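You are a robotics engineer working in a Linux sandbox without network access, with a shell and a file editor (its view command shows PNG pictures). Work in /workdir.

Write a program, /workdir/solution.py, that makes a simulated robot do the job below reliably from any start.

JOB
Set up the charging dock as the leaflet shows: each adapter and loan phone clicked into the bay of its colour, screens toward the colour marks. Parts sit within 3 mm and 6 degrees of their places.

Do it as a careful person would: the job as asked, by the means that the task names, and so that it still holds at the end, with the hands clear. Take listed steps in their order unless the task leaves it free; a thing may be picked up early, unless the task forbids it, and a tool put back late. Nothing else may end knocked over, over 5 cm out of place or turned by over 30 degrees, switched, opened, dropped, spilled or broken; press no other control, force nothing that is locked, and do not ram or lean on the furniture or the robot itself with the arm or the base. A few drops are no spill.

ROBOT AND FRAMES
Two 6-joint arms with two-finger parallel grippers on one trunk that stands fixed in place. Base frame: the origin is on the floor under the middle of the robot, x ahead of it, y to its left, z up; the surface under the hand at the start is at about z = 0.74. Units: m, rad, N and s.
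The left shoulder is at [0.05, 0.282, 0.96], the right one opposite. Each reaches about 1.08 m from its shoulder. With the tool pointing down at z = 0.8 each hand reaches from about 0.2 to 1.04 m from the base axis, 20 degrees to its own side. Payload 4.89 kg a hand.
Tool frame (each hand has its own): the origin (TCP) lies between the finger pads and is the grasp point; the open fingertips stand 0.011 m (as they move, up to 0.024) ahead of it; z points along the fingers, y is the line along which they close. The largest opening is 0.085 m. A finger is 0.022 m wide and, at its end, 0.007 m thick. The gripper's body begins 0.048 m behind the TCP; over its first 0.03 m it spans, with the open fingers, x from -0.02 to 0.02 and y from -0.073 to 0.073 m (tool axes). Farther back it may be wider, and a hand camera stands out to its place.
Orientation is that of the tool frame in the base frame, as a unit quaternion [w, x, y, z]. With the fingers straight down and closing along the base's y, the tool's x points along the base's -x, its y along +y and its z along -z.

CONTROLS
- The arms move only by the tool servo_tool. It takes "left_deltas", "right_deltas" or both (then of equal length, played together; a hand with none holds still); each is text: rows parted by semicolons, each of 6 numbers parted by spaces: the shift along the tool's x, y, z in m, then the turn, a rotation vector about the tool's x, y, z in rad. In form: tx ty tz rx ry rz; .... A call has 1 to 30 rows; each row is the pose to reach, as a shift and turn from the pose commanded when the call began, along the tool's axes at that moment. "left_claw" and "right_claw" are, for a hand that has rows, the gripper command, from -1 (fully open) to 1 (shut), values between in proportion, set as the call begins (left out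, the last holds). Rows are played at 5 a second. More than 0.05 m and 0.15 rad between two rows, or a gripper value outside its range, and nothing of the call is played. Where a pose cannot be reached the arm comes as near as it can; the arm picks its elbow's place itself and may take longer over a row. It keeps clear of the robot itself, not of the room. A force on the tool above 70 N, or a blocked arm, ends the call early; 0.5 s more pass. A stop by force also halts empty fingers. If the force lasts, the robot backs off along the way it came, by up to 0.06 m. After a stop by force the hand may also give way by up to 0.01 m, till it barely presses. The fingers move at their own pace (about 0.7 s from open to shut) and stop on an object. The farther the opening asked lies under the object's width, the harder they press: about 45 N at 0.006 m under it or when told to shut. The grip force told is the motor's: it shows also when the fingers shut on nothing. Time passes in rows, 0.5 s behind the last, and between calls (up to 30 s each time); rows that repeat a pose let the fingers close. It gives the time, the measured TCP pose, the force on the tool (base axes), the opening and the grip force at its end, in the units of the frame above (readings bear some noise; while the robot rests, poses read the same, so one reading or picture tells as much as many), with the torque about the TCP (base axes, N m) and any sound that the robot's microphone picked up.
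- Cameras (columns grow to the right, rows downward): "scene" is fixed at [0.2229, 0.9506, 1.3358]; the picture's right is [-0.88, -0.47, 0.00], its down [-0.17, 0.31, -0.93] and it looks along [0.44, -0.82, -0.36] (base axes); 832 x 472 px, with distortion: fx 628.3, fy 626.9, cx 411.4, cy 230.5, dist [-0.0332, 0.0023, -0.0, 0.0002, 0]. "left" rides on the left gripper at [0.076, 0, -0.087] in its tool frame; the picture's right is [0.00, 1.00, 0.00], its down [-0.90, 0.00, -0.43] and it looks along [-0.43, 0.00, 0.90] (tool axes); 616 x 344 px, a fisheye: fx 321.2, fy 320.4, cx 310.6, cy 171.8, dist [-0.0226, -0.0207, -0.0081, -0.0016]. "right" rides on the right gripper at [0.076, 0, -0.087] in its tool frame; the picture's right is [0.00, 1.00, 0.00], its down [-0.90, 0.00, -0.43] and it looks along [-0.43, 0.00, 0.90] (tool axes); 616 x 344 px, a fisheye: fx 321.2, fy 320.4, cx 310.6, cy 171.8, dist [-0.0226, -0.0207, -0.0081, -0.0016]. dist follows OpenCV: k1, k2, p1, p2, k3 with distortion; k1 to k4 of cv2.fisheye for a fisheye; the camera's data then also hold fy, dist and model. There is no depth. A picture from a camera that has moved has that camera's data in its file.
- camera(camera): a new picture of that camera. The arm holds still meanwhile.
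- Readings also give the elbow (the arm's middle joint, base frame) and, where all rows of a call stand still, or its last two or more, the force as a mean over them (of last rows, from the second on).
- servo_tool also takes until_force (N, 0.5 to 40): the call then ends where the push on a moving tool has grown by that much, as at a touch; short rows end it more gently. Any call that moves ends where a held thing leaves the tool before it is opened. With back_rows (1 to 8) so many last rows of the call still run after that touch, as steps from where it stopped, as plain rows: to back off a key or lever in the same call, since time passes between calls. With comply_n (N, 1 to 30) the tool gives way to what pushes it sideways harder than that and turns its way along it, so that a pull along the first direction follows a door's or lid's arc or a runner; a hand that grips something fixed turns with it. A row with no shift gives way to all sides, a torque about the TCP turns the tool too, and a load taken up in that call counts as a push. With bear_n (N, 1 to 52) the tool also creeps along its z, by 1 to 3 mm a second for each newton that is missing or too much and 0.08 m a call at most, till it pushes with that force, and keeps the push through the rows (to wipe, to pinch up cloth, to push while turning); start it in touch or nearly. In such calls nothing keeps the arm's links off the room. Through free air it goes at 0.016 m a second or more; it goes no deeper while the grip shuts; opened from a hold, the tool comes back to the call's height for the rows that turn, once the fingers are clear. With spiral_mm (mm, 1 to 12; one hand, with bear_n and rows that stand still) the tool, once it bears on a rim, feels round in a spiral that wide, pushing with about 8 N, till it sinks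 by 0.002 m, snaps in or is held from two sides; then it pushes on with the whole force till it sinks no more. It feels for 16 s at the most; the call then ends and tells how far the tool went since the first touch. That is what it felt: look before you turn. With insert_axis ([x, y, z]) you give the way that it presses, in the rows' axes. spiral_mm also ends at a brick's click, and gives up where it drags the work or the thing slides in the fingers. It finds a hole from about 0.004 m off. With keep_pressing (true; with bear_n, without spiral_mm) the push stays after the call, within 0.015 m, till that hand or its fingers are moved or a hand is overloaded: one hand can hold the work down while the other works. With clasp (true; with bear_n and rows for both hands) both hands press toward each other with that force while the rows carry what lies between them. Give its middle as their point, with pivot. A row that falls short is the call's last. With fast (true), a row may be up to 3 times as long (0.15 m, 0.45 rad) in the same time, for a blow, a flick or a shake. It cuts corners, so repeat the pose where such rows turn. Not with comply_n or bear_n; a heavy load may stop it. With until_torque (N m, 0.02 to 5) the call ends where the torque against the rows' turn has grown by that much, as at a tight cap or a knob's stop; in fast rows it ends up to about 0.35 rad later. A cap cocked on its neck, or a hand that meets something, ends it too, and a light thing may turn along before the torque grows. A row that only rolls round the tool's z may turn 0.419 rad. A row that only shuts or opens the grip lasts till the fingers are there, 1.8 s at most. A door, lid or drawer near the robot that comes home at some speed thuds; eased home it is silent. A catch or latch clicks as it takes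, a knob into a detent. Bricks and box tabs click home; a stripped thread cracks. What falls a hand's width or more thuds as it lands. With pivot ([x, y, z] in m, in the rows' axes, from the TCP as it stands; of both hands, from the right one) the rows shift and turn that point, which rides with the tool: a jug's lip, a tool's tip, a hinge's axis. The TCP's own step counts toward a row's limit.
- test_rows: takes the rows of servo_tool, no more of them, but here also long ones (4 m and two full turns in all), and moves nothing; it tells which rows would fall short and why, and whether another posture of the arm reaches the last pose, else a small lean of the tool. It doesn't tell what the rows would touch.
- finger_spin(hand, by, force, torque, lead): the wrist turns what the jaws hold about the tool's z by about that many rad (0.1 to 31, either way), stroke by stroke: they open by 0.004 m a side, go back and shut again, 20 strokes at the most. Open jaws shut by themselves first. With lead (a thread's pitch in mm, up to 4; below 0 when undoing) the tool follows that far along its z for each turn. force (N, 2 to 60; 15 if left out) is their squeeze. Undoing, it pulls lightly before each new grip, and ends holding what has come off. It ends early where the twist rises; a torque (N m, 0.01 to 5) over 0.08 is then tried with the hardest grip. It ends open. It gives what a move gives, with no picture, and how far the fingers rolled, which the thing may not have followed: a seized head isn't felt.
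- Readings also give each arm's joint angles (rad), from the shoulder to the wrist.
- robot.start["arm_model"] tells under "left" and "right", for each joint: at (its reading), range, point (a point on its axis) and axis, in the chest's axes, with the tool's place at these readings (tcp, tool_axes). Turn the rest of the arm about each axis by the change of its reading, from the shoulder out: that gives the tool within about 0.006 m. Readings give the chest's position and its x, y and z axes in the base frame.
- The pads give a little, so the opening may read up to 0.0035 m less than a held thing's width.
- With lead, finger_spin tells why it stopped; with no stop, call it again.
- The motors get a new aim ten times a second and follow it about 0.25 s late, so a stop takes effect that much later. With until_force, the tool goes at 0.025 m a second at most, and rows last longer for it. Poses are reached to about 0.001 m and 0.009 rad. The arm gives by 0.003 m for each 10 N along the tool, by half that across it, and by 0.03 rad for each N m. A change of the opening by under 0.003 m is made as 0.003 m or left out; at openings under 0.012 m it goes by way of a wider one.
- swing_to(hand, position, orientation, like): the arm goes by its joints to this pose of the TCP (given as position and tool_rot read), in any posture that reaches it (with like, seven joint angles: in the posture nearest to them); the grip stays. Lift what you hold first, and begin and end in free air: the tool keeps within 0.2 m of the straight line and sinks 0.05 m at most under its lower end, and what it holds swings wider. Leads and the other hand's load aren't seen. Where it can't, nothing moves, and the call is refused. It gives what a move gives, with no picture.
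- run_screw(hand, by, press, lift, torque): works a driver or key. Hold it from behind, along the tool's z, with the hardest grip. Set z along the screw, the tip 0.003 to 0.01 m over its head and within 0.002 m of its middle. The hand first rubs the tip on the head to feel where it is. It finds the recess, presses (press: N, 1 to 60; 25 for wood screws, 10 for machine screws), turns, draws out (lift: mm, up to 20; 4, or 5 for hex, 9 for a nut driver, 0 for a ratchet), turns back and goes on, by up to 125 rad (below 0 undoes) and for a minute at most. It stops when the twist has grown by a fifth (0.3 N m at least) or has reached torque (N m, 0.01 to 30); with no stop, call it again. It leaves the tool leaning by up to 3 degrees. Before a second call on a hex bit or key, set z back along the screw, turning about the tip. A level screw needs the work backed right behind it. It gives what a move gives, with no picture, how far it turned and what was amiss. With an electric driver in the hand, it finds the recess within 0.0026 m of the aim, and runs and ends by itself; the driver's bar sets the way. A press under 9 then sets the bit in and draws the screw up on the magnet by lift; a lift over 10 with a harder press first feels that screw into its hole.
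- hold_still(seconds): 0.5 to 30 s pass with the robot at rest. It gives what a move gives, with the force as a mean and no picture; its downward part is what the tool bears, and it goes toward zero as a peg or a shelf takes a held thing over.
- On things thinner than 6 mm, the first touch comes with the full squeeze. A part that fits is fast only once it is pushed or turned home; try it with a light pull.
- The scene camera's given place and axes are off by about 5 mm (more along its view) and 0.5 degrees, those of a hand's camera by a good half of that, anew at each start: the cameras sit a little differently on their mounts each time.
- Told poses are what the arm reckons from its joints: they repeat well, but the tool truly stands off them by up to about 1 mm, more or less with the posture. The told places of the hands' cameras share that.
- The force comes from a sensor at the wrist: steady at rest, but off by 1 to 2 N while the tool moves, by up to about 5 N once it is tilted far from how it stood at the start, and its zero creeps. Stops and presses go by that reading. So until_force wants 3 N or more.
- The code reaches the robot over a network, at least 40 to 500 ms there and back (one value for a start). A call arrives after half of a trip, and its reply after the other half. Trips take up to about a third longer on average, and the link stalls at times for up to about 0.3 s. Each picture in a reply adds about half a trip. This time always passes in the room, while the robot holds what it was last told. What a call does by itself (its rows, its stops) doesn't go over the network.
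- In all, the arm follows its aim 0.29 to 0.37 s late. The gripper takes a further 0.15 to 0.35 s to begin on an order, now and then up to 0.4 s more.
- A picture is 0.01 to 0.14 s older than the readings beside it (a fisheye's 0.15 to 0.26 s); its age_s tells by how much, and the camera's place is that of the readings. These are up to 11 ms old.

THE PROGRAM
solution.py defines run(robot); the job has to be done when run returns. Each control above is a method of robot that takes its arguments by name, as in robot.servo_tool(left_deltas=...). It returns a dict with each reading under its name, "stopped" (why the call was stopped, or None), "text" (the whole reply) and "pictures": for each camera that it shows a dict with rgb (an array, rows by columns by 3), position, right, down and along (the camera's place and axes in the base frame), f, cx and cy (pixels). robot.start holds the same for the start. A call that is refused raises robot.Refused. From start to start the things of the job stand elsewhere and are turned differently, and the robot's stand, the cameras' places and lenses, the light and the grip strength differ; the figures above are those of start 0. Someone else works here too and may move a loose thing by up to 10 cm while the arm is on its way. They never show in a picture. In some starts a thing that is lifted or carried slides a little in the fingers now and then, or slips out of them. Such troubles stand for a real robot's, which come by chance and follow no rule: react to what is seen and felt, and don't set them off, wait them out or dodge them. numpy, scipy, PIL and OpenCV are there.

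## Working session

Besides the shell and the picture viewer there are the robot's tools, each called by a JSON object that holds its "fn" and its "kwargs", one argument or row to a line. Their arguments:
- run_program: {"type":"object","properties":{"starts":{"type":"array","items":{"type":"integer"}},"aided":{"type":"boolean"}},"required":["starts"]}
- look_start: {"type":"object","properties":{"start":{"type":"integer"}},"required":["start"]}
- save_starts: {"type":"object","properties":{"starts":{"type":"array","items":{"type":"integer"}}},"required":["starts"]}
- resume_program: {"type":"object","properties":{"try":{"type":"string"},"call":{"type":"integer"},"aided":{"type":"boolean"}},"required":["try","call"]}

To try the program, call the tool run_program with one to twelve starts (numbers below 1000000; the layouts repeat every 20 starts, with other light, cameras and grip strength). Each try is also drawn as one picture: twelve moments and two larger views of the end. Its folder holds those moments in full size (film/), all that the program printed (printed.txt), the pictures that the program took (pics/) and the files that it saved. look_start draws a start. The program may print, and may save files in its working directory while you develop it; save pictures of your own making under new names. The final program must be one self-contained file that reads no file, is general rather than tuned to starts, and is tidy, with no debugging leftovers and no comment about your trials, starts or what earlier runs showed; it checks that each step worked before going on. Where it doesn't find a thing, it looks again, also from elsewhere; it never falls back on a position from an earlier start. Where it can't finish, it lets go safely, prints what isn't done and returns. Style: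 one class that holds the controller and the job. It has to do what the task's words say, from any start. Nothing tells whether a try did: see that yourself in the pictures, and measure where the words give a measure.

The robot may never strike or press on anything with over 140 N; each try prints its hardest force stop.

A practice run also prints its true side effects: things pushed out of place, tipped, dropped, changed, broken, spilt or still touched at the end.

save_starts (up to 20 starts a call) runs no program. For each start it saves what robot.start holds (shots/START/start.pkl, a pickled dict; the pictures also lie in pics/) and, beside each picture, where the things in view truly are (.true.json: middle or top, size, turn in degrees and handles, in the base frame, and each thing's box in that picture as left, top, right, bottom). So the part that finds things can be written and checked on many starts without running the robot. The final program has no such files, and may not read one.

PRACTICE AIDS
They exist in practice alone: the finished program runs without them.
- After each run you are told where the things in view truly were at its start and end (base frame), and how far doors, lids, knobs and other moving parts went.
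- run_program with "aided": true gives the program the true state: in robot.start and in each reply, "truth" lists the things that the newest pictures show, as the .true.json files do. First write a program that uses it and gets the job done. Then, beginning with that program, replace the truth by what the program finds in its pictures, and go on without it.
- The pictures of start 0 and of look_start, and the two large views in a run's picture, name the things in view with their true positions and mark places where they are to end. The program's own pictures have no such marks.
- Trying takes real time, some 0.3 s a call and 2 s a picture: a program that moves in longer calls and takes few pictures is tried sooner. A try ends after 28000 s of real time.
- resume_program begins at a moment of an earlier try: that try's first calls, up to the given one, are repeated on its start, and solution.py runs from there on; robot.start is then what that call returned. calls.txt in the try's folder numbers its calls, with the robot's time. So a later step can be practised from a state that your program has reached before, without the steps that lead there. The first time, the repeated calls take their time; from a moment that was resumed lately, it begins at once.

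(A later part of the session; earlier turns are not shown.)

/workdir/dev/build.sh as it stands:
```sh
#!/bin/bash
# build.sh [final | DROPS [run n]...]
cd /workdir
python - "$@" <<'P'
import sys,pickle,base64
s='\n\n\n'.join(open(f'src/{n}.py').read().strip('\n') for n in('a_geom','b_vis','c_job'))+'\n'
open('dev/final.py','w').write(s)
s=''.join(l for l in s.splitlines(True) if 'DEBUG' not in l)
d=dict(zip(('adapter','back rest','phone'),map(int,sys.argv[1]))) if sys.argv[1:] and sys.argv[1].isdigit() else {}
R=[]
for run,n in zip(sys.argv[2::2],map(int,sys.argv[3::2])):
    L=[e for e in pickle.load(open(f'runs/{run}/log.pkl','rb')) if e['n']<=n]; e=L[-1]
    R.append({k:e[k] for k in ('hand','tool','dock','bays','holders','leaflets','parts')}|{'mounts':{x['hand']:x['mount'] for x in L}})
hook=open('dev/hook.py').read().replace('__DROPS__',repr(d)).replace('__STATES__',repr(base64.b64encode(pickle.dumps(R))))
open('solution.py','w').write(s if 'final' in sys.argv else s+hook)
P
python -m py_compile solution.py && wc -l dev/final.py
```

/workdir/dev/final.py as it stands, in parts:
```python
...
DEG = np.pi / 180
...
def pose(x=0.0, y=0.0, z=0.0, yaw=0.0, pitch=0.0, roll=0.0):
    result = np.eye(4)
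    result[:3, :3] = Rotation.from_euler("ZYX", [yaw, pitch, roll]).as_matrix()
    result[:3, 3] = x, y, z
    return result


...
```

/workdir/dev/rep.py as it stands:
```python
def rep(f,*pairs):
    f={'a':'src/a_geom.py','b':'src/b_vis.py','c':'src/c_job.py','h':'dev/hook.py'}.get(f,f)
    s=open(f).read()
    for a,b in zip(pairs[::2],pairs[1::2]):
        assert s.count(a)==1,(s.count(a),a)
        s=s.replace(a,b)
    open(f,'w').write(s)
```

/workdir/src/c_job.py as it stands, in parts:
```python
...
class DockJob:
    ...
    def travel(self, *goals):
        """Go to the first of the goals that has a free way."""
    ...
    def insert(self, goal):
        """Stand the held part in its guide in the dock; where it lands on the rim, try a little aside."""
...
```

```bash
cd /workdir && python - <<'E'
import sys,re; sys.path.insert(0,'dev')
from rep import rep
rep('c','''            self.travel(*[pose(x, -0.12 * side, z, yaw * side * DEG) @ self.grasp
                          for yaw in (90, 105) for x in (0.52, 0.58) for z in (0.84, 0.9)], self.tool)
''','''            self.travel(*[self.dock @ pose(-0.108, -y * side, z, yaw * side * DEG) @ self.grasp
                          for z in (0.03, 0.08, 0.14) for yaw in (90, 105) for y in (0.04, 0.12)], self.tool)
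''')
E
dev/build.sh 222
```

```text
1496 dev/final.py
```

{"fn": "run_program", "kwargs": {
  "starts": [8,0,2,5,9,19],
  "aided": true
}}

```text
start 8: the program ran to its end; ended at 2106 s after 1048 calls; force stops 0; side effects: none; picture: runs/021_start8/film.png
truly, at the start (base frame, m): back rest middle [0.767, -0.358, 0.79], turned -86.0 degrees; back rest middle [0.815, -0.354, 0.79], turned -86.0 degrees; back rest middle [0.863, -0.351, 0.79], turned -86.0 degrees; back rest middle [0.911, -0.347, 0.79], turned -86.0 degrees; charging adapter middle [0.685, -0.208, 0.752], turned 45.0 degrees; loan phone middle [0.721, 0.254, 0.814], turned -70.0 degrees; charging adapter middle [0.692, 0.045, 0.752], turned 20.0 degrees; loan phone middle [0.811, 0.287, 0.814], turned -70.0 degrees; charging adapter middle [0.721, -0.043, 0.752], turned 60.0 degrees; loan phone middle [0.676, 0.237, 0.814], turned -70.0 degrees; charging adapter middle [0.733, 0.013, 0.752], turned 128.0 degrees; loan phone middle [0.766, 0.27, 0.814], turned -70.0 degrees; power supply middle [0.715, -0.555, 0.795], turned -90.0 degrees; red plug middle [0.606, -0.524, 0.746], turned 0.0 degrees; current meter middle [0.715, -0.688, 0.788], turned -90.0 degrees; yellow plug middle [0.561, -0.634, 0.746], turned 0.0 degrees
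truly, at the end (base frame, m): back rest middle [0.825, -0.006, 0.792], turned -90.0 degrees; back rest middle [0.825, 0.082, 0.792], turned -90.0 degrees; charging adapter middle [0.815, 0.082, 0.766], turned 90.0 degrees; loan phone middle [0.815, 0.082, 0.834], turned -90.0 degrees; charging adapter middle [0.815, -0.006, 0.766], turned -90.0 degrees; loan phone middle [0.815, -0.006, 0.834], turned -90.0 degrees; loan phone middle [0.815, -0.094, 0.834], turned -90.0 degrees; charging adapter middle [0.815, -0.182, 0.766], turned 90.0 degrees; loan phone middle [0.814, -0.182, 0.834], turned -90.0 degrees; thumb nut middle [0.49, 0.446, 0.747], turned -90.0 degrees; thumb nut middle [0.49, 0.504, 0.747], turned -90.0 degrees; rubber buffer middle [0.56, 0.446, 0.745], turned -90.0 degrees; black plug middle [0.461, -0.536, 0.746], turned 0.0 degrees; rubber buffer middle [0.56, 0.504, 0.745], turned -90.0 degrees; thumb nut middle [0.49, 0.562, 0.747], turned -90.0 degrees; rubber buffer middle [0.56, 0.562, 0.745], turned -90.0 degrees
                                                                                                                                                                                                                                                                                                                                                                                                                                                                                                                                                                                                                                                                                                                                                                                                                                                                                                                                                                                                                                                                                                                                                                                                                                                                                                                                                                                           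                                                                                                                                                                                                                                                                                                                                                                                                                                                                                                                                                                                                                                                                                                                                                                                                                                                                                                                                                                                                                                                                                                                                                                        
END 2105.7 wall 1658 cpu 220 {}

start 0: the program ran to its end; ended at 3489 s after 1759 calls; force stops 0; side effects: none; picture: runs/021_start0/film.png
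truly, at the start (base frame, m): back rest middle [0.724, -0.241, 0.79], turned -117.0 degrees; back rest middle [0.767, -0.263, 0.79], turned -117.0 degrees; back rest middle [0.81, -0.285, 0.79], turned -117.0 degrees; back rest middle [0.853, -0.307, 0.79], turned -117.0 degrees; charging adapter middle [0.747, -0.007, 0.752], turned 159.0 degrees; loan phone middle [0.815, 0.24, 0.814], turned -82.0 degrees; charging adapter middle [0.776, 0.143, 0.752], turned -119.0 degrees; loan phone middle [0.91, 0.254, 0.814], turned -82.0 degrees; charging adapter middle [0.744, -0.109, 0.752], turned -102.0 degrees; loan phone middle [0.767, 0.233, 0.814], turned -82.0 degrees; charging adapter middle [0.811, -0.072, 0.752], turned 57.0 degrees; loan phone middle [0.862, 0.247, 0.814], turned -82.0 degrees; back rest holder middle [0.791, -0.276, 0.757], turned -117.0 degrees; phone holder middle [0.838, 0.244, 0.757], turned -82.0 degrees; rubber buffer middle [0.61, 0.446, 0.745], turned -90.0 degrees; red plug middle [0.656, -0.524, 0.746], turned 0.0 degrees
truly, at the end (base frame, m): back rest middle [0.881, -0.182, 0.792], turned 90.0 degrees; back rest middle [0.874, -0.006, 0.792], turned -90.0 degrees; back rest middle [0.881, 0.082, 0.792], turned 90.0 degrees; back rest middle [0.797, -0.101, 0.753], turned -26.0 degrees; charging adapter middle [0.865, 0.082, 0.766], turned -90.0 degrees; loan phone middle [0.815, 0.24, 0.814], turned -82.0 degrees; charging adapter middle [0.865, -0.006, 0.766], turned -90.0 degrees; loan phone middle [0.865, -0.006, 0.834], turned -90.0 degrees; charging adapter middle [0.865, -0.094, 0.766], turned 90.0 degrees; loan phone middle [0.767, 0.233, 0.814], turned -82.0 degrees; charging adapter middle [0.865, -0.182, 0.766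], turned -90.0 degrees; loan phone middle [0.862, 0.247, 0.814], turned -82.0 degrees; thumb nut middle [0.54, 0.446, 0.747], turned -90.0 degrees; thumb nut middle [0.54, 0.504, 0.747], turned -90.0 degrees; black plug middle [0.511, -0.536, 0.746], turned 0.0 degrees; rubber buffer middle [0.61, 0.446, 0.745], turned -90.0 degrees
                                                                                                                                                                                                                                                                                                                                                                                                                                                                                                                                                                                                                                                                                                                                                                                                                                                                                                                                                                                                                                                                                                                                                                                                                                                                                                                                                                                                                                                                                                                                                                                                                                                                                                                                                                                                                                                                                                                                                                                                                                                                                                                                                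                                                                                                                                                                                                                                                                                                                                         
END 3488.7 wall 3086 cpu 504 {'back rest': ['red', 'green', 'white'], 'phone': ['red', 'green', 'white']}

start 2: the program ran to its end; ended at 2947 s after 1563 calls; force stops 0; side effects: none; picture: runs/021_start2/film.png
truly, at the start (base frame, m): back rest middle [0.609, -0.264, 0.79], turned -83.0 degrees; back rest middle [0.657, -0.258, 0.79], turned -83.0 degrees; back rest middle [0.705, -0.252, 0.79], turned -83.0 degrees; back rest middle [0.752, -0.246, 0.79], turned -83.0 degrees; charging adapter middle [0.597, -0.014, 0.752], turned -152.0 degrees; loan phone middle [0.648, 0.322, 0.814], turned -102.0 degrees; charging adapter middle [0.892, 0.337, 0.752], turned 68.0 degrees; loan phone middle [0.742, 0.302, 0.814], turned -102.0 degrees; charging adapter middle [0.672, 0.026, 0.752], turned 132.0 degrees; loan phone middle [0.601, 0.331, 0.814], turned -102.0 degrees; charging adapter middle [0.647, 0.068, 0.752], turned 152.0 degrees; loan phone middle [0.695, 0.312, 0.814], turned -102.0 degrees; phone holder middle [0.671, 0.317, 0.757], turned -102.0 degrees; back rest holder middle [0.684, -0.254, 0.757], turned -83.0 degrees; red plug middle [0.556, -0.424, 0.746], turned 0.0 degrees; power supply middle [0.665, -0.455, 0.795], turned -90.0 degrees
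truly, at the end (base frame, m): back rest middle [0.781, 0.182, 0.792], turned 90.0 degrees; back rest middle [0.639, 0.05, 0.745], turned -51.0 degrees; back rest middle [0.775, 0.006, 0.792], turned -90.0 degrees; back rest middle [0.775, -0.082, 0.792], turned -90.0 degrees; charging adapter middle [0.765, 0.182, 0.766], turned 90.0 degrees; loan phone middle [0.648, 0.322, 0.814], turned -102.0 degrees; charging adapter middle [0.765, 0.094, 0.766], turned 90.0 degrees; loan phone middle [0.742, 0.302, 0.814], turned -102.0 degrees; charging adapter middle [0.765, 0.006, 0.766], turned 90.0 degrees; loan phone middle [0.765, 0.006, 0.834], turned -90.0 degrees; charging adapter middle [0.765, -0.082, 0.766], turned -89.0 degrees; loan phone middle [0.765, -0.082, 0.834], turned -90.0 degrees; black plug middle [0.411, -0.436, 0.746], turned 0.0 degrees; red plug middle [0.556, -0.424, 0.746], turned 0.0 degrees; yellow plug middle [0.511, -0.534, 0.746], turned 0.0 degrees; power supply middle [0.665, -0.455, 0.795], turned -90.0 degrees
                                                                                                                                                                                                                                                                                                                                                                                                                                                                                                                                                                                                                                                                                                                                                                                                                                                                                                                                                                                                                                                                                                                                                                                                                                                                                                                                                                                           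                                                                                                                                                                                                                                                                                                                                                                                                                                                                                                                                                                                                                                                                                                                                                                                                                                                                                                                                                                                                                                                                                                              
END 2946.6 wall 2610 cpu 405 {'back rest': ['red', 'yellow'], 'phone': ['red', 'yellow']}

start 5: the program ran to its end; ended at 1929 s after 1042 calls; force stops 0; side effects: none; picture: runs/021_start5/film.png
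truly, at the start (base frame, m): back rest middle [0.646, -0.163, 0.79], turned -103.0 degrees; back rest middle [0.693, -0.174, 0.79], turned -103.0 degrees; back rest middle [0.74, -0.185, 0.79], turned -103.0 degrees; back rest middle [0.787, -0.195, 0.79], turned -103.0 degrees; charging adapter middle [0.556, -0.16, 0.752], turned 15.0 degrees; loan phone middle [0.633, 0.401, 0.814], turned -81.0 degrees; charging adapter middle [0.708, 0.321, 0.752], turned -172.0 degrees; loan phone middle [0.728, 0.415, 0.814], turned -81.0 degrees; charging adapter middle [0.643, 0.176, 0.752], turned 87.0 degrees; loan phone middle [0.586, 0.394, 0.814], turned -81.0 degrees; charging adapter middle [0.636, 0.065, 0.752], turned -21.0 degrees; loan phone middle [0.681, 0.408, 0.814], turned -81.0 degrees; phone holder middle [0.657, 0.404, 0.757], turned -81.0 degrees; back rest holder middle [0.72, -0.18, 0.757], turned -103.0 degrees; power supply middle [0.615, -0.405, 0.795], turned -90.0 degrees; red plug middle [0.506, -0.374, 0.746], turned 0.0 degrees
truly, at the end (base frame, m): back rest middle [0.724, -0.032, 0.792], turned -90.0 degrees; back rest middle [0.725, 0.056, 0.792], turned -90.0 degrees; back rest middle [0.725, 0.144, 0.792], turned -90.0 degrees; back rest middle [0.725, 0.232, 0.792], turned -90.0 degrees; charging adapter middle [0.715, 0.232, 0.766], turned 90.0 degrees; loan phone middle [0.716, 0.232, 0.834], turned -90.0 degrees; charging adapter middle [0.715, 0.144, 0.766], turned 90.0 degrees; loan phone middle [0.716, 0.144, 0.834], turned -90.0 degrees; charging adapter middle [0.715, 0.056, 0.766], turned 91.0 degrees; loan phone middle [0.716, 0.056, 0.834], turned -90.0 degrees; charging adapter middle [0.715, -0.032, 0.766], turned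 -90.0 degrees; loan phone middle [0.715, -0.032, 0.834], turned -90.0 degrees; black plug middle [0.361, -0.386, 0.746], turned 0.0 degrees; red plug middle [0.506, -0.374, 0.746], turned 0.0 degrees; power supply middle [0.615, -0.405, 0.795], turned -90.0 degrees; yellow plug middle [0.461, -0.484, 0.746], turned 0.0 degrees
                                                                                                                                                                                                                                                                                                                                                                                                                                                                                                                                                                                                                                                                                                                                                                                                                                                                                                                                                                                                                                                                                                                                                                                                                                                                                                                                                                                                                                                                                                                                                                                                                                                                                                                                                                                                                                                                                                                                                                                                                                                                                                                                                      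                                                                                                                                                                                                                                                                                                                                                                                                             
END 1928.6 wall 1627 cpu 199 {}

start 9: the program ran to its end; ended at 2135 s after 1046 calls; force stops 0; side effects: none; picture: runs/021_start9/film.png
truly, at the start (base frame, m): back rest middle [0.659, -0.331, 0.79], turned -87.0 degrees; back rest middle [0.707, -0.329, 0.79], turned -87.0 degrees; back rest middle [0.755, -0.327, 0.79], turned -87.0 degrees; back rest middle [0.803, -0.324, 0.79], turned -87.0 degrees; charging adapter middle [0.655, -0.219, 0.752], turned 77.0 degrees; loan phone middle [0.728, 0.285, 0.814], turned -93.0 degrees; charging adapter middle [0.564, -0.202, 0.752], turned -20.0 degrees; loan phone middle [0.824, 0.28, 0.814], turned -93.0 degrees; charging adapter middle [0.586, -0.102, 0.752], turned 12.0 degrees; loan phone middle [0.68, 0.287, 0.814], turned -93.0 degrees; charging adapter middle [0.663, 0.157, 0.752], turned -103.0 degrees; loan phone middle [0.776, 0.282, 0.814], turned -93.0 degrees; power supply middle [0.615, -0.505, 0.795], turned -90.0 degrees; back rest holder middle [0.734, -0.328, 0.757], turned -87.0 degrees; red plug middle [0.506, -0.474, 0.746], turned 0.0 degrees; current meter middle [0.615, -0.638, 0.788], turned -90.0 degrees
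truly, at the end (base frame, m): back rest middle [0.725, -0.044, 0.792], turned -90.0 degrees; back rest middle [0.725, 0.044, 0.792], turned -90.0 degrees; back rest middle [0.725, -0.132, 0.792], turned -90.0 degrees; back rest middle [0.725, 0.132, 0.792], turned -90.0 degrees; charging adapter middle [0.715, 0.132, 0.766], turned -90.0 degrees; loan phone middle [0.714, 0.132, 0.834], turned -89.0 degrees; charging adapter middle [0.715, 0.044, 0.766], turned 90.0 degrees; loan phone middle [0.715, 0.044, 0.834], turned -90.0 degrees; charging adapter middle [0.715, -0.044, 0.766], turned -90.0 degrees; loan phone middle [0.715, -0.044, 0.834], turned -90.0 degrees; charging adapter middle [0.715, -0.132, 0.766], turned 90.0 degrees; loan phone middle [0.715, -0.132, 0.834], turned -90.0 degrees; rubber buffer middle [0.46, 0.496, 0.745], turned -90.0 degrees; black plug middle [0.361, -0.486, 0.746], turned 0.0 degrees; red plug middle [0.506, -0.474, 0.746], turned 0.0 degrees; power supply middle [0.615, -0.505, 0.795], turned -90.0 degrees
                                                                                                                                                                                                                                                                                                                                                                                                                                                                                                                                                                                                                                                                                                                                                                                                                                                                                                                                                                                                                                                                                                                                                                                                                                                                                                                                                                                     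                                                                                                                                                                                                                                                                                                                                                                                                                                                                                                                                                                                                                                                                                                                                                                                                                                                                                                                                                                                                                                                                                                                                                                              
END 2135.0 wall 1707 cpu 264 {}

start 19: the program ran to its end; ended at 2664 s after 1326 calls; force stops 0; side effects: none; picture: runs/021_start19/film.png
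truly, at the start (base frame, m): back rest middle [0.556, -0.329, 0.79], turned -90.0 degrees; back rest middle [0.604, -0.329, 0.79], turned -90.0 degrees; back rest middle [0.652, -0.329, 0.79], turned -90.0 degrees; back rest middle [0.7, -0.329, 0.79], turned -90.0 degrees; charging adapter middle [0.554, -0.08, 0.752], turned -110.0 degrees; loan phone middle [0.712, 0.31, 0.814], turned -74.0 degrees; charging adapter middle [0.569, 0.169, 0.752], turned -170.0 degrees; loan phone middle [0.804, 0.336, 0.814], turned -74.0 degrees; charging adapter middle [0.597, -0.179, 0.752], turned 7.0 degrees; loan phone middle [0.666, 0.297, 0.814], turned -74.0 degrees; charging adapter middle [0.594, 0.059, 0.752], turned -143.0 degrees; loan phone middle [0.758, 0.323, 0.814], turned -74.0 degrees; back rest holder middle [0.632, -0.329, 0.757], turned -90.0 degrees; power supply middle [0.565, -0.505, 0.795], turned -90.0 degrees; phone holder middle [0.735, 0.317, 0.757], turned -74.0 degrees; red plug middle [0.456, -0.474, 0.746], turned 0.0 degrees
truly, at the end (base frame, m): back rest middle [0.675, 0.044, 0.792], turned -90.0 degrees; back rest middle [0.675, -0.132, 0.792], turned -90.0 degrees; back rest middle [0.674, -0.044, 0.792], turned -90.0 degrees; back rest middle [0.675, 0.132, 0.792], turned -90.0 degrees; charging adapter middle [0.665, 0.132, 0.766], turned 91.0 degrees; loan phone middle [0.666, 0.132, 0.834], turned -90.0 degrees; charging adapter middle [0.665, 0.044, 0.766], turned -90.0 degrees; loan phone middle [0.665, 0.044, 0.834], turned -90.0 degrees; charging adapter middle [0.665, -0.044, 0.766], turned -90.0 degrees; loan phone middle [0.665, -0.044, 0.834], turned -90.0 degrees; charging adapter middle [0.665, -0.132, 0.766],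 turned 90.0 degrees; loan phone middle [0.666, -0.132, 0.834], turned -89.0 degrees; power supply middle [0.565, -0.505, 0.795], turned -90.0 degrees; red plug middle [0.456, -0.474, 0.746], turned 0.0 degrees; rubber buffer middle [0.41, 0.496, 0.745], turned -90.0 degrees; thumb nut middle [0.34, 0.496, 0.747], turned -90.0 degrees
                                                                                                                                                                                                                                                                                                                                                                                                                                                                                                                                                                                                                                                                                                                                                                                                                                                                                                                                                                                                                                                                                                                                                                                                                                                                                                                                                                                                                                                                                                                                                                                                                                                                                                                                                                                                                                                                                                                                                                                                                                                                                                                                               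                                                                                                                                                                                                                                                                                                                                                                                                                    
END 2664.3 wall 2257 cpu 329 {}
```

```bash
cd /workdir && ls && ls dev && cat dev/s.sh dev/p.sh dev/build.sh && wc -l src/*
```

```text
__pycache__
dev
pics
runs
shots
solution.py
src
start0
a.png
b.png
b_vis_pre.py
base.py
build.sh
c.png
cal.py
cal0.pk
cal0.py
cal1.pk
cal12.pkl
cal2.pk
cal3.pk
cal4.pk
cal5.pk
cal6.pk
cal7.pk
cal8.pk
cal9.pk
cls.py
final.py
fitm.py
held.py
held_var.py
hook.py
lay.py
lg.py
m12.pkl
mc.py
meas.py
meas2.py
meas3.py
mont.py
o1.txt
o2.txt
ov.py
p.sh
rep.py
s.sh
scenes0.png
scenes1.png
show.py
src_013
t1.py
t10.py
t11.py
t12.py
t13.py
t14.py
t15.py
t16.py
t17.py
t18.py
t19.py
t2.py
t20.py
t21.py
t22.py
t23.py
t24.py
t25.py
t26.py
t27.py
t28.py
t29.py
t3.py
t4.py
t5.py
t6.py
t7.py
t8.py
t9.py
vis0.py
#!/bin/bash
# summary of a batch: s.sh 014 [width] [lines]
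for d in runs/$1*; do echo "-- $d"; awk '/^#[0-9]+ /{n=$1} /== PLAN/{seen=1} /NONE/{if(++none>4)next} /NOPLAN|no further/{if(++np>2)next} /STRAY/{if(np>=2 && $0~last)next; last=$2" "$3} /DROP/{np=0;none=0} /Setback|Stopped|Trace|Error|VIA|NOPLAN|CHANGED|DROP|NONE|bite [0-5]\./ && !/slipped out/{print n, $0; next} /STRAY/ && seen{print n,$0} /left the tool/{print n,"REAL SLIP"}' $d/printed.txt | sed 's/  */ /g; s/Setback: //; s/\[ /[/g; s/ \]/]/g; s/\. / /g; s/\.\]/]/g; s/views //; s/== //' | cut -c1-${2:-170} | head -${3:-40}; done
#!/bin/bash
# compact log: p.sh run from to
awk -v a=$2 -v b=$3 '/^#[0-9]+ /{n=substr($1,2)+0} n>=a && n<=b' runs/$1/printed.txt | grep -v "^#.* pic \|^   held\|^ *$\|open_to" | sed 's/stopped in row \([0-9]*\) ([a-z]* hand): the force on the tool changed by as much as *w*/STOP\1/; s/until_force/uf/' | cut -c1-200
#!/bin/bash
# build.sh [final | DROPS [run n]...]
cd /workdir
python - "$@" <<'P'
import sys,pickle,base64
s='\n\n\n'.join(open(f'src/{n}.py').read().strip('\n') for n in('a_geom','b_vis','c_job'))+'\n'
open('dev/final.py','w').write(s)
s=''.join(l for l in s.splitlines(True) if 'DEBUG' not in l)
d=dict(zip(('adapter','back rest','phone'),map(int,sys.argv[1]))) if sys.argv[1:] and sys.argv[1].isdigit() else {}
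R=[]
for run,n in zip(sys.argv[2::2],map(int,sys.argv[3::2])):
    L=[e for e in pickle.load(open(f'runs/{run}/log.pkl','rb')) if e['n']<=n]; e=L[-1]
    R.append({k:e[k] for k in ('hand','tool','dock','bays','holders','leaflets','parts')}|{'mounts':{x['hand']:x['mount'] for x in L}})
hook=open('dev/hook.py').read().replace('__DROPS__',repr(d)).replace('__STATES__',repr(base64.b64encode(pickle.dumps(R))))
open('solution.py','w').write(s if 'final' in sys.argv else s+hook)
P
python -m py_compile solution.py && wc -l dev/final.py
  514 src/a_geom.py
  417 src/b_vis.py
  563 src/c_job.py
 1494 total
```

```bash
cd /workdir && cat src/c_job.py | sed -n 1,420p
```

```text
# ---------------------------------------------------------------- the job

class DockJob:
    """Drives the arms and does the job. A step that doesn't work raises RuntimeError."""

    def __init__(self, robot):
        self.robot = robot
        self.state = dict(robot.start)
        self.mounts, self.last_seen = {}, {}
        self.whites = {hand: np.ones((1, 3)) for hand in SIDES}
        self.dock, self.bays = None, {}
        self.holders, self.leaflets, self.parts = [], [], []
        self.hand = "left"
        self.held = self.grasp = self.origin = None
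        self.clicked = False
        self.surveys = 0
        self.setbacks, self.errand, self.failed_holds = Counter(), None, []

    # ------------------------------------------------------------ the working hand

    def pose_of(self, hand):
        turn = Rotation.from_quat(np.roll(self.state[f"{hand}_tool_rot"], -1))
        return from_vector(np.r_[self.state[f"{hand}_position"], turn.as_rotvec()])

    @property
    def tool(self):
        return self.pose_of(self.hand)

    @property
    def gap(self):
        return self.state[f"{self.hand}_finger_gap"]

    def servo(self, rows, claw=None, **options):
        """Play rows, and tell whether they ran to their end."""
        options[f"{self.hand}_deltas"] = "; ".join(" ".join(f"{value:.5f}" for value in row) for row in rows)
        if claw is not None:
            options[f"{self.hand}_claw"] = float(claw)
        self.state.update(self.robot.servo_tool(**options))
        self.clicked |= any(line.startswith("heard") and ("snap" in line or "click" in line)
                            for line in self.state["text"].splitlines())
        if self.held:
            self.held.frame = self.tool @ inv(self.grasp)
            if self.gap < 0.002 or "left the tool" in (self.state["stopped"] or ""):
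                self.lose(self.held, "slipped out of the fingers")
        return not self.state["stopped"]

    def forget(self, part):
        self.parts = [other for other in self.parts if other is not part]
        self.last_seen[name_of(part)] = [middle_of(part.kind, part.frame)]

    def lose(self, part, reason):
        self.held = None
        self.forget(part)
        raise RuntimeError(f"the {name_of(part)} {reason}")

    def follow(self, poses, **options):
        return all(self.servo([to_vector(inv(self.tool) @ frame) for frame in poses[first:first + 30]], **options)
                   for first in range(0, len(poses), 30))

    def move(self, goal, step=0.01, **options):
        return self.follow([*line(self.tool, goal, step), goal], **options)

    def open_to(self, gap):
        if abs(self.gap - gap) > 0.003:
            self.servo(np.zeros((1, 6)), claw=max(-1, 1 - 2 * gap / WIDEST))

    def look(self, hand=None):
        hand = hand or self.hand
        picture = self.robot.camera(camera=hand)["pictures"][hand]
        self.whites[hand] = np.vstack([self.whites[hand], white_samples(picture)])
        return make_view(picture, self.pose_of(hand), self.state[f"{hand}_finger_gap"],
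                         self.mounts.get(hand, pose()), np.median(self.whites[hand], 0))

    # ------------------------------------------------------------ free ways

    def scenery(self, without=None):
        """Boxes round all that is known, sorted by how it looks."""
        other = room_boxes(self.dock) + [piece for frame in self.leaflets for piece in leaflet_boxes(frame)]
        other += [piece for part in self.parts if part is not without for piece in part_boxes(part.kind, part.frame)]
        marks = {colour: [box(self.dock @ pose(y=y), (-8, 8), (-27, 27), (-0.7, 0.1))] for colour, y in self.bays.items()}
        return dict(marks, other=other, dock=dock_boxes(self.dock),
                    wood=[piece for frame in self.holders for piece in holder_boxes(frame)],
                    bench=[box(self.dock, (-184, 400), (-1000, 1000), (-60, -14))])

    def obstacles(self, without=None):
        if self.dock is None:
            return [box(pose(z=BENCH_Z), (300, 1200), (-1000, 1000), (0, 200))]
        return sum(self.scenery(without).values(), [])

    def route(self, goal):
        """Legs of tool poses that lead clear of everything to the goal, or None."""
        ends = np.array([posture(self.hand, self.tool), posture(self.hand, goal)])
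        spheres, boxes = hand_spheres(self.gap), self.obstacles(self.held)
        if self.held:
            spheres = np.vstack([spheres, np.pad(part_points(self.held.kind, inv(self.grasp)), ((0, 0), (0, 1)))])
        room = clearance(self.hand, ends, spheres, boxes)
        if not in_reach(ends[1]) or room[1] < 0.004:
            return None
        ways = [up + down[::-1] for up, down in product(ways_up(self.hand, self.tool), ways_up(self.hand, goal))]
        ways.sort(key=lambda stops: len(stops) + 20 * abs(np.diff(stops, axis=0)[:, 1]).sum())
        for (margin, slope), stops in product(((0.018, 0.001), (0.006, 0.0002)), ways):
            path = np.vstack([sweep(self.hand, a, b, 0.01) for a, b in zip(stops, stops[1:])])
            ramp = slope * np.arange(len(path)) - 0.002
            wanted = np.minimum(np.minimum(room[0] + ramp, room[1] + ramp[::-1]), margin)
            if (clearance(self.hand, path, spheres, boxes) > wanted).all():
                step = 0.025 if self.held else 0.038
                return [arm_shape(self.hand, sweep(self.hand, a, b, step))[0] for a, b in zip(stops, stops[1:])]
        return None

    def travel(self, *goals):
        """Go to the first of the goals that has a free way."""
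        legs = next(filter(None, map(self.route, goals)), None)
        if not legs:
            raise RuntimeError(f"there is no free way for the {self.hand} hand")
        for leg in legs:
            if not self.follow([*leg, leg[-1]]) or stride(self.tool, leg[-1]) > 0.015:
                raise RuntimeError(f"the {self.hand} hand was held up on its way")

    def park(self):
        if stride(self.tool, home(self.hand)) > 0.02:
            self.travel(home(self.hand))

    def use(self, hand):
        if hand != self.hand:
            self.park()
            self.hand = hand

    # ------------------------------------------------------------ finding things

    def look_at(self, target, distance, yaw=0, pitch=25):
        """A picture of a point from about this side, or None where the hand can't get there."""
        eyes = (eye_pose(target - (back, 0, 0), distance + away, yaw * turn, pitch + (25 - pitch) * ease)
                for turn, back, ease, away in product((1, 0.6), (0, 0.05, 0.1, 0.2), (0, 0.4), (0, 0.06)))
        eye = next(filter(self.route, eyes), None)
        if eye is None:
            return None
        self.travel(eye)
        return self.look()

    def look_round(self, sights):
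        return list(filter(None, (self.look_at(*sight) for sight in sights)))

    def overview(self):
        view = self.look_at((self.dock @ pose(-0.03, 0.04 * SIDES[self.hand]))[:3, 3], 0.42, pitch=22)
        if view is None:
            raise RuntimeError(f"the {self.hand} hand can't get over the bench")
        return view

    def find_dock(self):
        for hand, (ahead, distance), aside in product(("right", "left"), ((0.8, 0.53), (0.76, 0.47)), (0, 0.1, -0.1)):
            self.use(hand)
            self.travel(eye_pose((ahead, aside, BENCH_Z), distance, pitch=40))
            if found := find_dock(self.look()):
                self.dock, self.bays = found
                self.leaflets = [self.dock @ pose(0.085, y, -DOCK_HEIGHT) for y in (-0.02, 0.14)]
                return
        raise RuntimeError("the dock is not to be seen")

    def scan(self):
        """Pictures of the working hand's half of the bench, from other places each time."""
        shift, views = (0, 0.03, -0.03)[self.surveys % 3], []
        for x, y, pitch in ((-0.09, 0.31, 8), (0.12, 0.31, 22), (0.12, 0.12, 22), (-0.09, 0.10, 8)):
            x, y, _ = self.dock[:3, 3] + (x - abs(shift), (y + shift) * SIDES[self.hand], 0)
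            self.travel(*[eye_pose((x - back, y, BENCH_Z), 0.42, pitch=pitch + lean)
                          for back in (0, 0.05, 0.1, 0.2) for lean in (0, 7, 14)])
            self.open_to(WIDEST)
            views.append(self.look())
        return views

    def calibrate(self, views):
        """See the marks from some more sides, to learn how the camera sits on the hand."""
        target = (self.dock @ pose(y=0.06 * SIDES[self.hand]))[:3, 3]
        views = views + self.look_round([(target, 0.29, -70, 25), (target, 0.30, 0, 40),
                                         (target, 0.29, 70, 25), (target, 0.27, 0, 22)])
        mount, dock, miss = fit_mount(views, self.dock, mark_edges(self.bays))
        if miss > 0.6:
            raise RuntimeError(f"the {self.hand} camera's views of the marks don't agree")
        self.mounts[self.hand], self.dock = mount, dock

    def survey(self):
        """Look over the whole bench, and find all parts that are not yet in the dock."""
        if self.dock is None:
            self.find_dock()
        views = []
        for hand in sorted(SIDES, key=lambda hand: hand != self.hand):
            self.use(hand)
            views += self.scan()
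            if hand not in self.mounts:
                self.calibrate(views[-4:])
        self.surveys += 1
        self.take_stock(views)
        for view in views:
            explain(view, self.scenery())
        for part in self.missing():
            self.search(part, views)

    def take_stock(self, views):
        self.leaflets = find_leaflet(views, self.dock) or self.leaflets
        self.holders = find_holders(views, self.dock)
        self.parts = [part for part in self.parts
                      if part.bay or not part.racked and not is_gone(views, *part_boxes(part.kind, part.frame)[0])]
        for holder in self.holders:
            for part in find_racked(views, holder):
                if name_of(part) in map(name_of, self.missing()) and \
                        all(apart(part.frame, other.frame)[0] > 0.01 for other in self.parts):
                    self.parts.append(part)

    def missing(self):
        wanted = Counter((kind, None if kind == "back rest" else colour) for kind in KINDS for colour in COLOURS)
        wanted.subtract((part.kind, part.colour) for part in self.parts)
        return [new_part(*name) for name in wanted.elements()]

    def search(self, part, views):
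        """Look closely at the likeliest places of a part that is in no holder."""
        distance = 0.19 + 0.7 * KINDS[part.kind].size[2]
        sides = [(-75, 45), (0, 12), (75, 45)]
        if part.kind != "adapter":
            sides += [(55, 68), (0, 68), (-55, 68)]
        best, *others = find_spots(views, part, self.dock, self.obstacles(), 3)
        for spot in [best, *self.last_seen.get(name_of(part), []), *others]:
            if spot[1] * SIDES[self.hand] < -0.05:
                self.use(OTHER[self.hand])
            near = self.look_round((spot, distance, *side) for side in sides)
            for view in near:
                explain(view, self.scenery())
            seats = [seat @ pose(z=0.002, yaw=turn) for turn in (0, np.pi) for bay in self.empty_bays(part.kind)
                     if norm((seat := self.seat(part.kind, bay))[:2, 3] - spot[:2]) < 0.04]
            part.frame = find_stray(near, part, spot, self.obstacles(), seats) if len(near) > 1 else None
            if part.frame is not None:
                self.parts.append(part)
                return

    def has_changed(self):
        """Whether a holder or a loose adapter is no longer where it was seen."""
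        views = [self.overview()]
        boxes = [holder_boxes(frame)[0] for frame in self.holders]
        boxes += [part_boxes(part.kind, part.frame)[0] for part in self.loose("adapter")]
        return any(is_gone(views, *piece) for piece in boxes)

    def see_part(self, part, reach, least):
        """Look at a part that rests near where it was seen last; it is lost if it fits worse than least."""
        tries = offsets(span(reach, 0.0007), span(reach, 0.0007), yaw=span(reach * 20, 2 * DEG))
        pivot = upright(self.tool[:3, 1], middle_of(part.kind, part.frame))
        fit = match([self.look()], part, part.frame, self.obstacles(part), STANDING, tries, pivot)
        if fit.quality < least:
            self.lose(part, "is not where it was")
        if fit.quality > GOOD_FIT:
            part.frame = fit.frame

    def see_held(self, view, anew=False):
        """Find how the part lies in the fingers: as before, unless it has plainly sunk, swung or done both."""
        part, boxes = self.held, self.obstacles(self.held)
        pads, first = between_pads(self.tool), self.origin @ self.grasp
        drops, turns = np.arange(-28, 3, 0.5) * MM, span(14, 0.5) * DEG
        kept = best = match([view], part, part.frame, boxes, GRIPPED, pivot=pads)
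        merit = max(kept.quality - 0.05 * anew, GOOD_FIT - 0.05)
        for doubt, slack, tries, pivot in (
                (0.05, SUNK, offsets(z=drops), pads),
                (0.05, SUNK, offsets(z=drops), self.tool @ inv(first) @ between_pads(first)),
                (0.05, SWUNG, offsets(pitch=turns), pads),
                (0.17, LOOSE, offsets(z=drops[::2], pitch=turns[::2]), pads)):
            fit = match([view], part, part.frame, boxes, slack, tries, pivot)
            if fit.quality - doubt > merit and (anew or misfit(part.kind, kept.frame, fit.frame).mean() > 0.0015):
                best, merit = fit, fit.quality - doubt
        part.frame, self.grasp = best.frame, inv(best.frame) @ self.tool

    def see_dock(self, view):
        """The dock's pose as this one picture has it."""
        frame, quality, _ = fit_edges([view], self.dock, mark_edges(self.bays), self.obstacles(), FIXED, (5, 3, 1.5))
        return frame if quality > GOOD_FIT else self.dock

    # ------------------------------------------------------------ planning

    def loose(self, kind):
        return [part for part in self.parts if part.kind == kind and not part.bay]

    def empty_bays(self, kind):
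        return [bay for bay in COLOURS if not any(part.kind == kind and part.bay == bay for part in self.parts)]

    def open_bays(self, kind):
        """The bays that are ready for a part of this kind."""
        earlier = list(KINDS)[:list(KINDS).index(kind)]
        return [bay for bay in self.empty_bays(kind) if all(bay not in self.empty_bays(other) for other in earlier)]

    def seat(self, kind, bay):
        x, z = KINDS[kind].seat
        return self.dock @ pose(x, self.bays[bay], z)

    def seats(self, part):
        """The bays that a part may go to, the farthest from the shoulders first, with its poses there."""
        bays = sorted(self.open_bays(part.kind), key=lambda bay: abs(self.seat(part.kind, bay)[1, 3]))
        return [(bay, frame) for bay in bays if part.colour in (bay, None)
                for frame in twins(part.kind, self.seat(part.kind, bay))]

    def bay_of(self, part):
        """The bay in which a part already stands as it should, if perhaps not yet pushed home."""
        for bay, seat in self.seats(part):
            distance, angle = apart(seat, part.frame)
            if distance < 0.009 and norm(seat[:2, 3] - part.frame[:2, 3]) < 0.004 and angle < 7 * DEG:
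                return bay
        return None

    def bench_places(self, part, attitudes):
        """Poses at the roomiest spots of the bench before the dock."""
        boxes = [piece for sort, pieces in self.scenery(part).items() if sort != "bench" for piece in pieces]
        spots = apply(self.dock, [(x, y, -DOCK_HEIGHT) for x in (-0.075, -0.1, -0.12) for y in span(0.36, 0.04)])
        room = np.minimum(box_distance(boxes, spots), 0.04 + 0.4 * KINDS[part.kind].size[2])
        spots = spots[np.argsort(0.05 * norm(spots - self.dock[:3, 3], axis=1) - room)[:6]]
        places = [set_on(part.kind, attitude, *spot) for spot in spots for attitude in attitudes]
        return [place for place in places if box_distance(boxes, part_points(part.kind, place)).min() > 0.01]

    def stopovers(self, part):
        """Where a part can be laid, and where it can be stood, to be taken anew."""
        lying = self.bench_places(part, [pose(yaw=yaw * DEG, pitch=-np.pi / 2) @ pose(yaw=turn * DEG)
                                         for yaw in (35, -35, 0)
                                         for turn in range(0, 360, 90 if part.kind == "adapter" else 180)])
        if part.kind == "adapter":
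            return lying, self.bench_places(part, [pose(yaw=(yaw + turn) * DEG)
                                                   for yaw in (0, 45, -45, 90) for turn in (0, 180)])
        bays = sorted(self.open_bays(part.kind), key=lambda bay: bay != part.colour)
        return lying, [self.seat(part.kind, bay) @ pose(yaw=turn) for turn in (0, np.pi) for bay in bays]

    def holds(self, part, place, grips):
        """The ways to take hold of a part at this place that haven't failed yet, cheapest first."""
        boxes, found = self.obstacles(part), []
        failed = [(hand, tool) for hand, tool, middle in self.failed_holds
                  if norm(middle - middle_of(part.kind, place)) < 0.005]
        for hand, way in product(SIDES, grips):
            tool, gaps = place @ way.grasp, ((min(way.width + 0.012, WIDEST), 0), (way.width + 0.006, 0.7))
            effort, gap = min((access(hand, tool, gap, boxes) + extra, gap) for gap, extra in gaps)
            if np.isfinite(effort) and all(other != hand or apart(tried, tool)[1] > 8 * DEG for other, tried in failed):
                found.append(SimpleNamespace(**vars(way) | dict(hand=hand, gap=gap, cost=way.cost + effort)))
        return sorted(found, key=lambda hold: hold.cost)

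    def best_hold(self, part, holds, goal):
        """The cheapest hold with which the part can also be put at the goal, or None."""
        boxes, best, least = self.obstacles(part), None, np.inf
        for hold in holds:
            tool = goal @ hold.grasp
            sees_marks = tool[:3, 1] @ self.dock[:3, 1] > 0.9
            if hold.cost < least and (sees_marks or not self.in_dock(goal)):
                cost = hold.cost + access(hold.hand, tool, hold.width + RELEASE, boxes)
                if cost < least:
                    best, least = hold, cost
        return best

    def in_dock(self, frame):
        x, y, z = (inv(self.dock) @ frame)[:3, 3]
        return 0.02 < x < 0.043 and abs(y) < 0.15 and z > -0.004 and frame[2, 2] > 0.9

    def first_move(self, part, place, stages, grips=()):
        """The hold and goal that begin a way through one goal of each stage, or None. Its last hold is a firm one."""
        holds = self.holds(part, place, firm_grips(part.kind) + other_grips(part.kind) * (len(stages) > 1) + list(grips))
        for goal in stages[0]:
            hold = self.best_hold(part, holds, goal)
            if hold and (len(stages) == 1 or self.first_move(part, goal, stages[1:])):
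                return hold, goal
        return None

    def plan(self, part):
        """The first move of the shortest way to the part's bay, or None."""
        stages = [*self.stopovers(part), [seat for _, seat in self.seats(part)]]
        return next(filter(None, (self.first_move(part, part.frame, stages[-count:]) for count in (1, 2, 3))), None)

    def plan_rescue(self, part):
        """A move that brings an awkwardly placed part to the free bench, a plate face up if it can; or None."""
        attitudes = [part.frame]
        if part.kind != "adapter":
            attitudes[:0] = [pose(pitch=pitch * DEG) @ pose(yaw=turn * DEG)
                             for pitch, turn in ((90, 0), (15, 0), (90, 45), (90, -45), (-90, 0))]
        places = [self.bench_places(part, [pose(yaw=yaw * DEG) @ attitude for yaw in (0, 45, -45, 90, -90, 180)])
                  for attitude in attitudes]
        grips = tight_grips(part.kind, part.frame, self.obstacles(part))
        return self.first_move(part, part.frame, [sum(places, [])], grips)

    # ------------------------------------------------------------ handling

    def pick(self, part, hold):
        self.use(hold.hand)
        self.failed_holds.append((hold.hand, part.frame @ hold.grasp, middle_of(part.kind, part.frame)))
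        self.open_to(hold.gap)
        self.travel(raised(part.frame @ hold.grasp, LIFT))
        guided = self.in_dock(part.frame)
        if not guided:
            self.see_part(part, 0.006, FAIR_FIT)
        self.move(raised(part.frame @ hold.grasp, 0.035))
        shallow = hold.bite < 3.5
        if not self.move(raised(part.frame @ hold.grasp, 0.002 * shallow), 0.004, until_force=5):
            self.lose(part, "is not free to be gripped")
        if not guided:
            self.see_part(part, 0.002, 0)
        if shallow and not self.move(raised(part.frame @ hold.grasp, -0.006), 0.001, until_force=3):
            self.move(raised(self.tool, 0.0012))
        elif stride(self.tool, part.frame @ hold.grasp) > 0.0015:
            self.move(part.frame @ hold.grasp)
        self.servo(np.zeros((1, 6)), claw=1)
        if abs(self.gap - hold.width) > 0.003:
            self.lose(part, "was missed by the fingers")
        self.held, self.grasp, self.origin = part, squared(inv(part.frame) @ self.tool, hold.grasp), part.frame
        self.clicked = part.racked = False
        if not self.move(raised(self.tool, LIFT), 0.005, until_force=15):
            self.lose(part, "is caught")
        self.failed_holds.pop()
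        self.see_held(self.look())

    def release(self):
        self.held = None
        self.open_to(min(self.gap + RELEASE, WIDEST))
        self.move(raised(self.tool, LIFT), 0.015)

    def set_down(self, goal):
        self.travel(raised(goal @ self.grasp, LIFT))
        self.see_held(self.look())
        if self.move(raised(goal @ self.grasp, 0.004), 0.004, until_force=5):
            self.move(raised(goal @ self.grasp, -0.006), 0.001, until_force=3)

    def check_pad(self, view):
        """From behind, a back rest's ends look alike: make sure that the held one has its pad at the top."""
        if pad_shade([view], self.held.frame, self.obstacles(self.held)) > 1.3:
            flip = end_over_end(self.held.kind)
```

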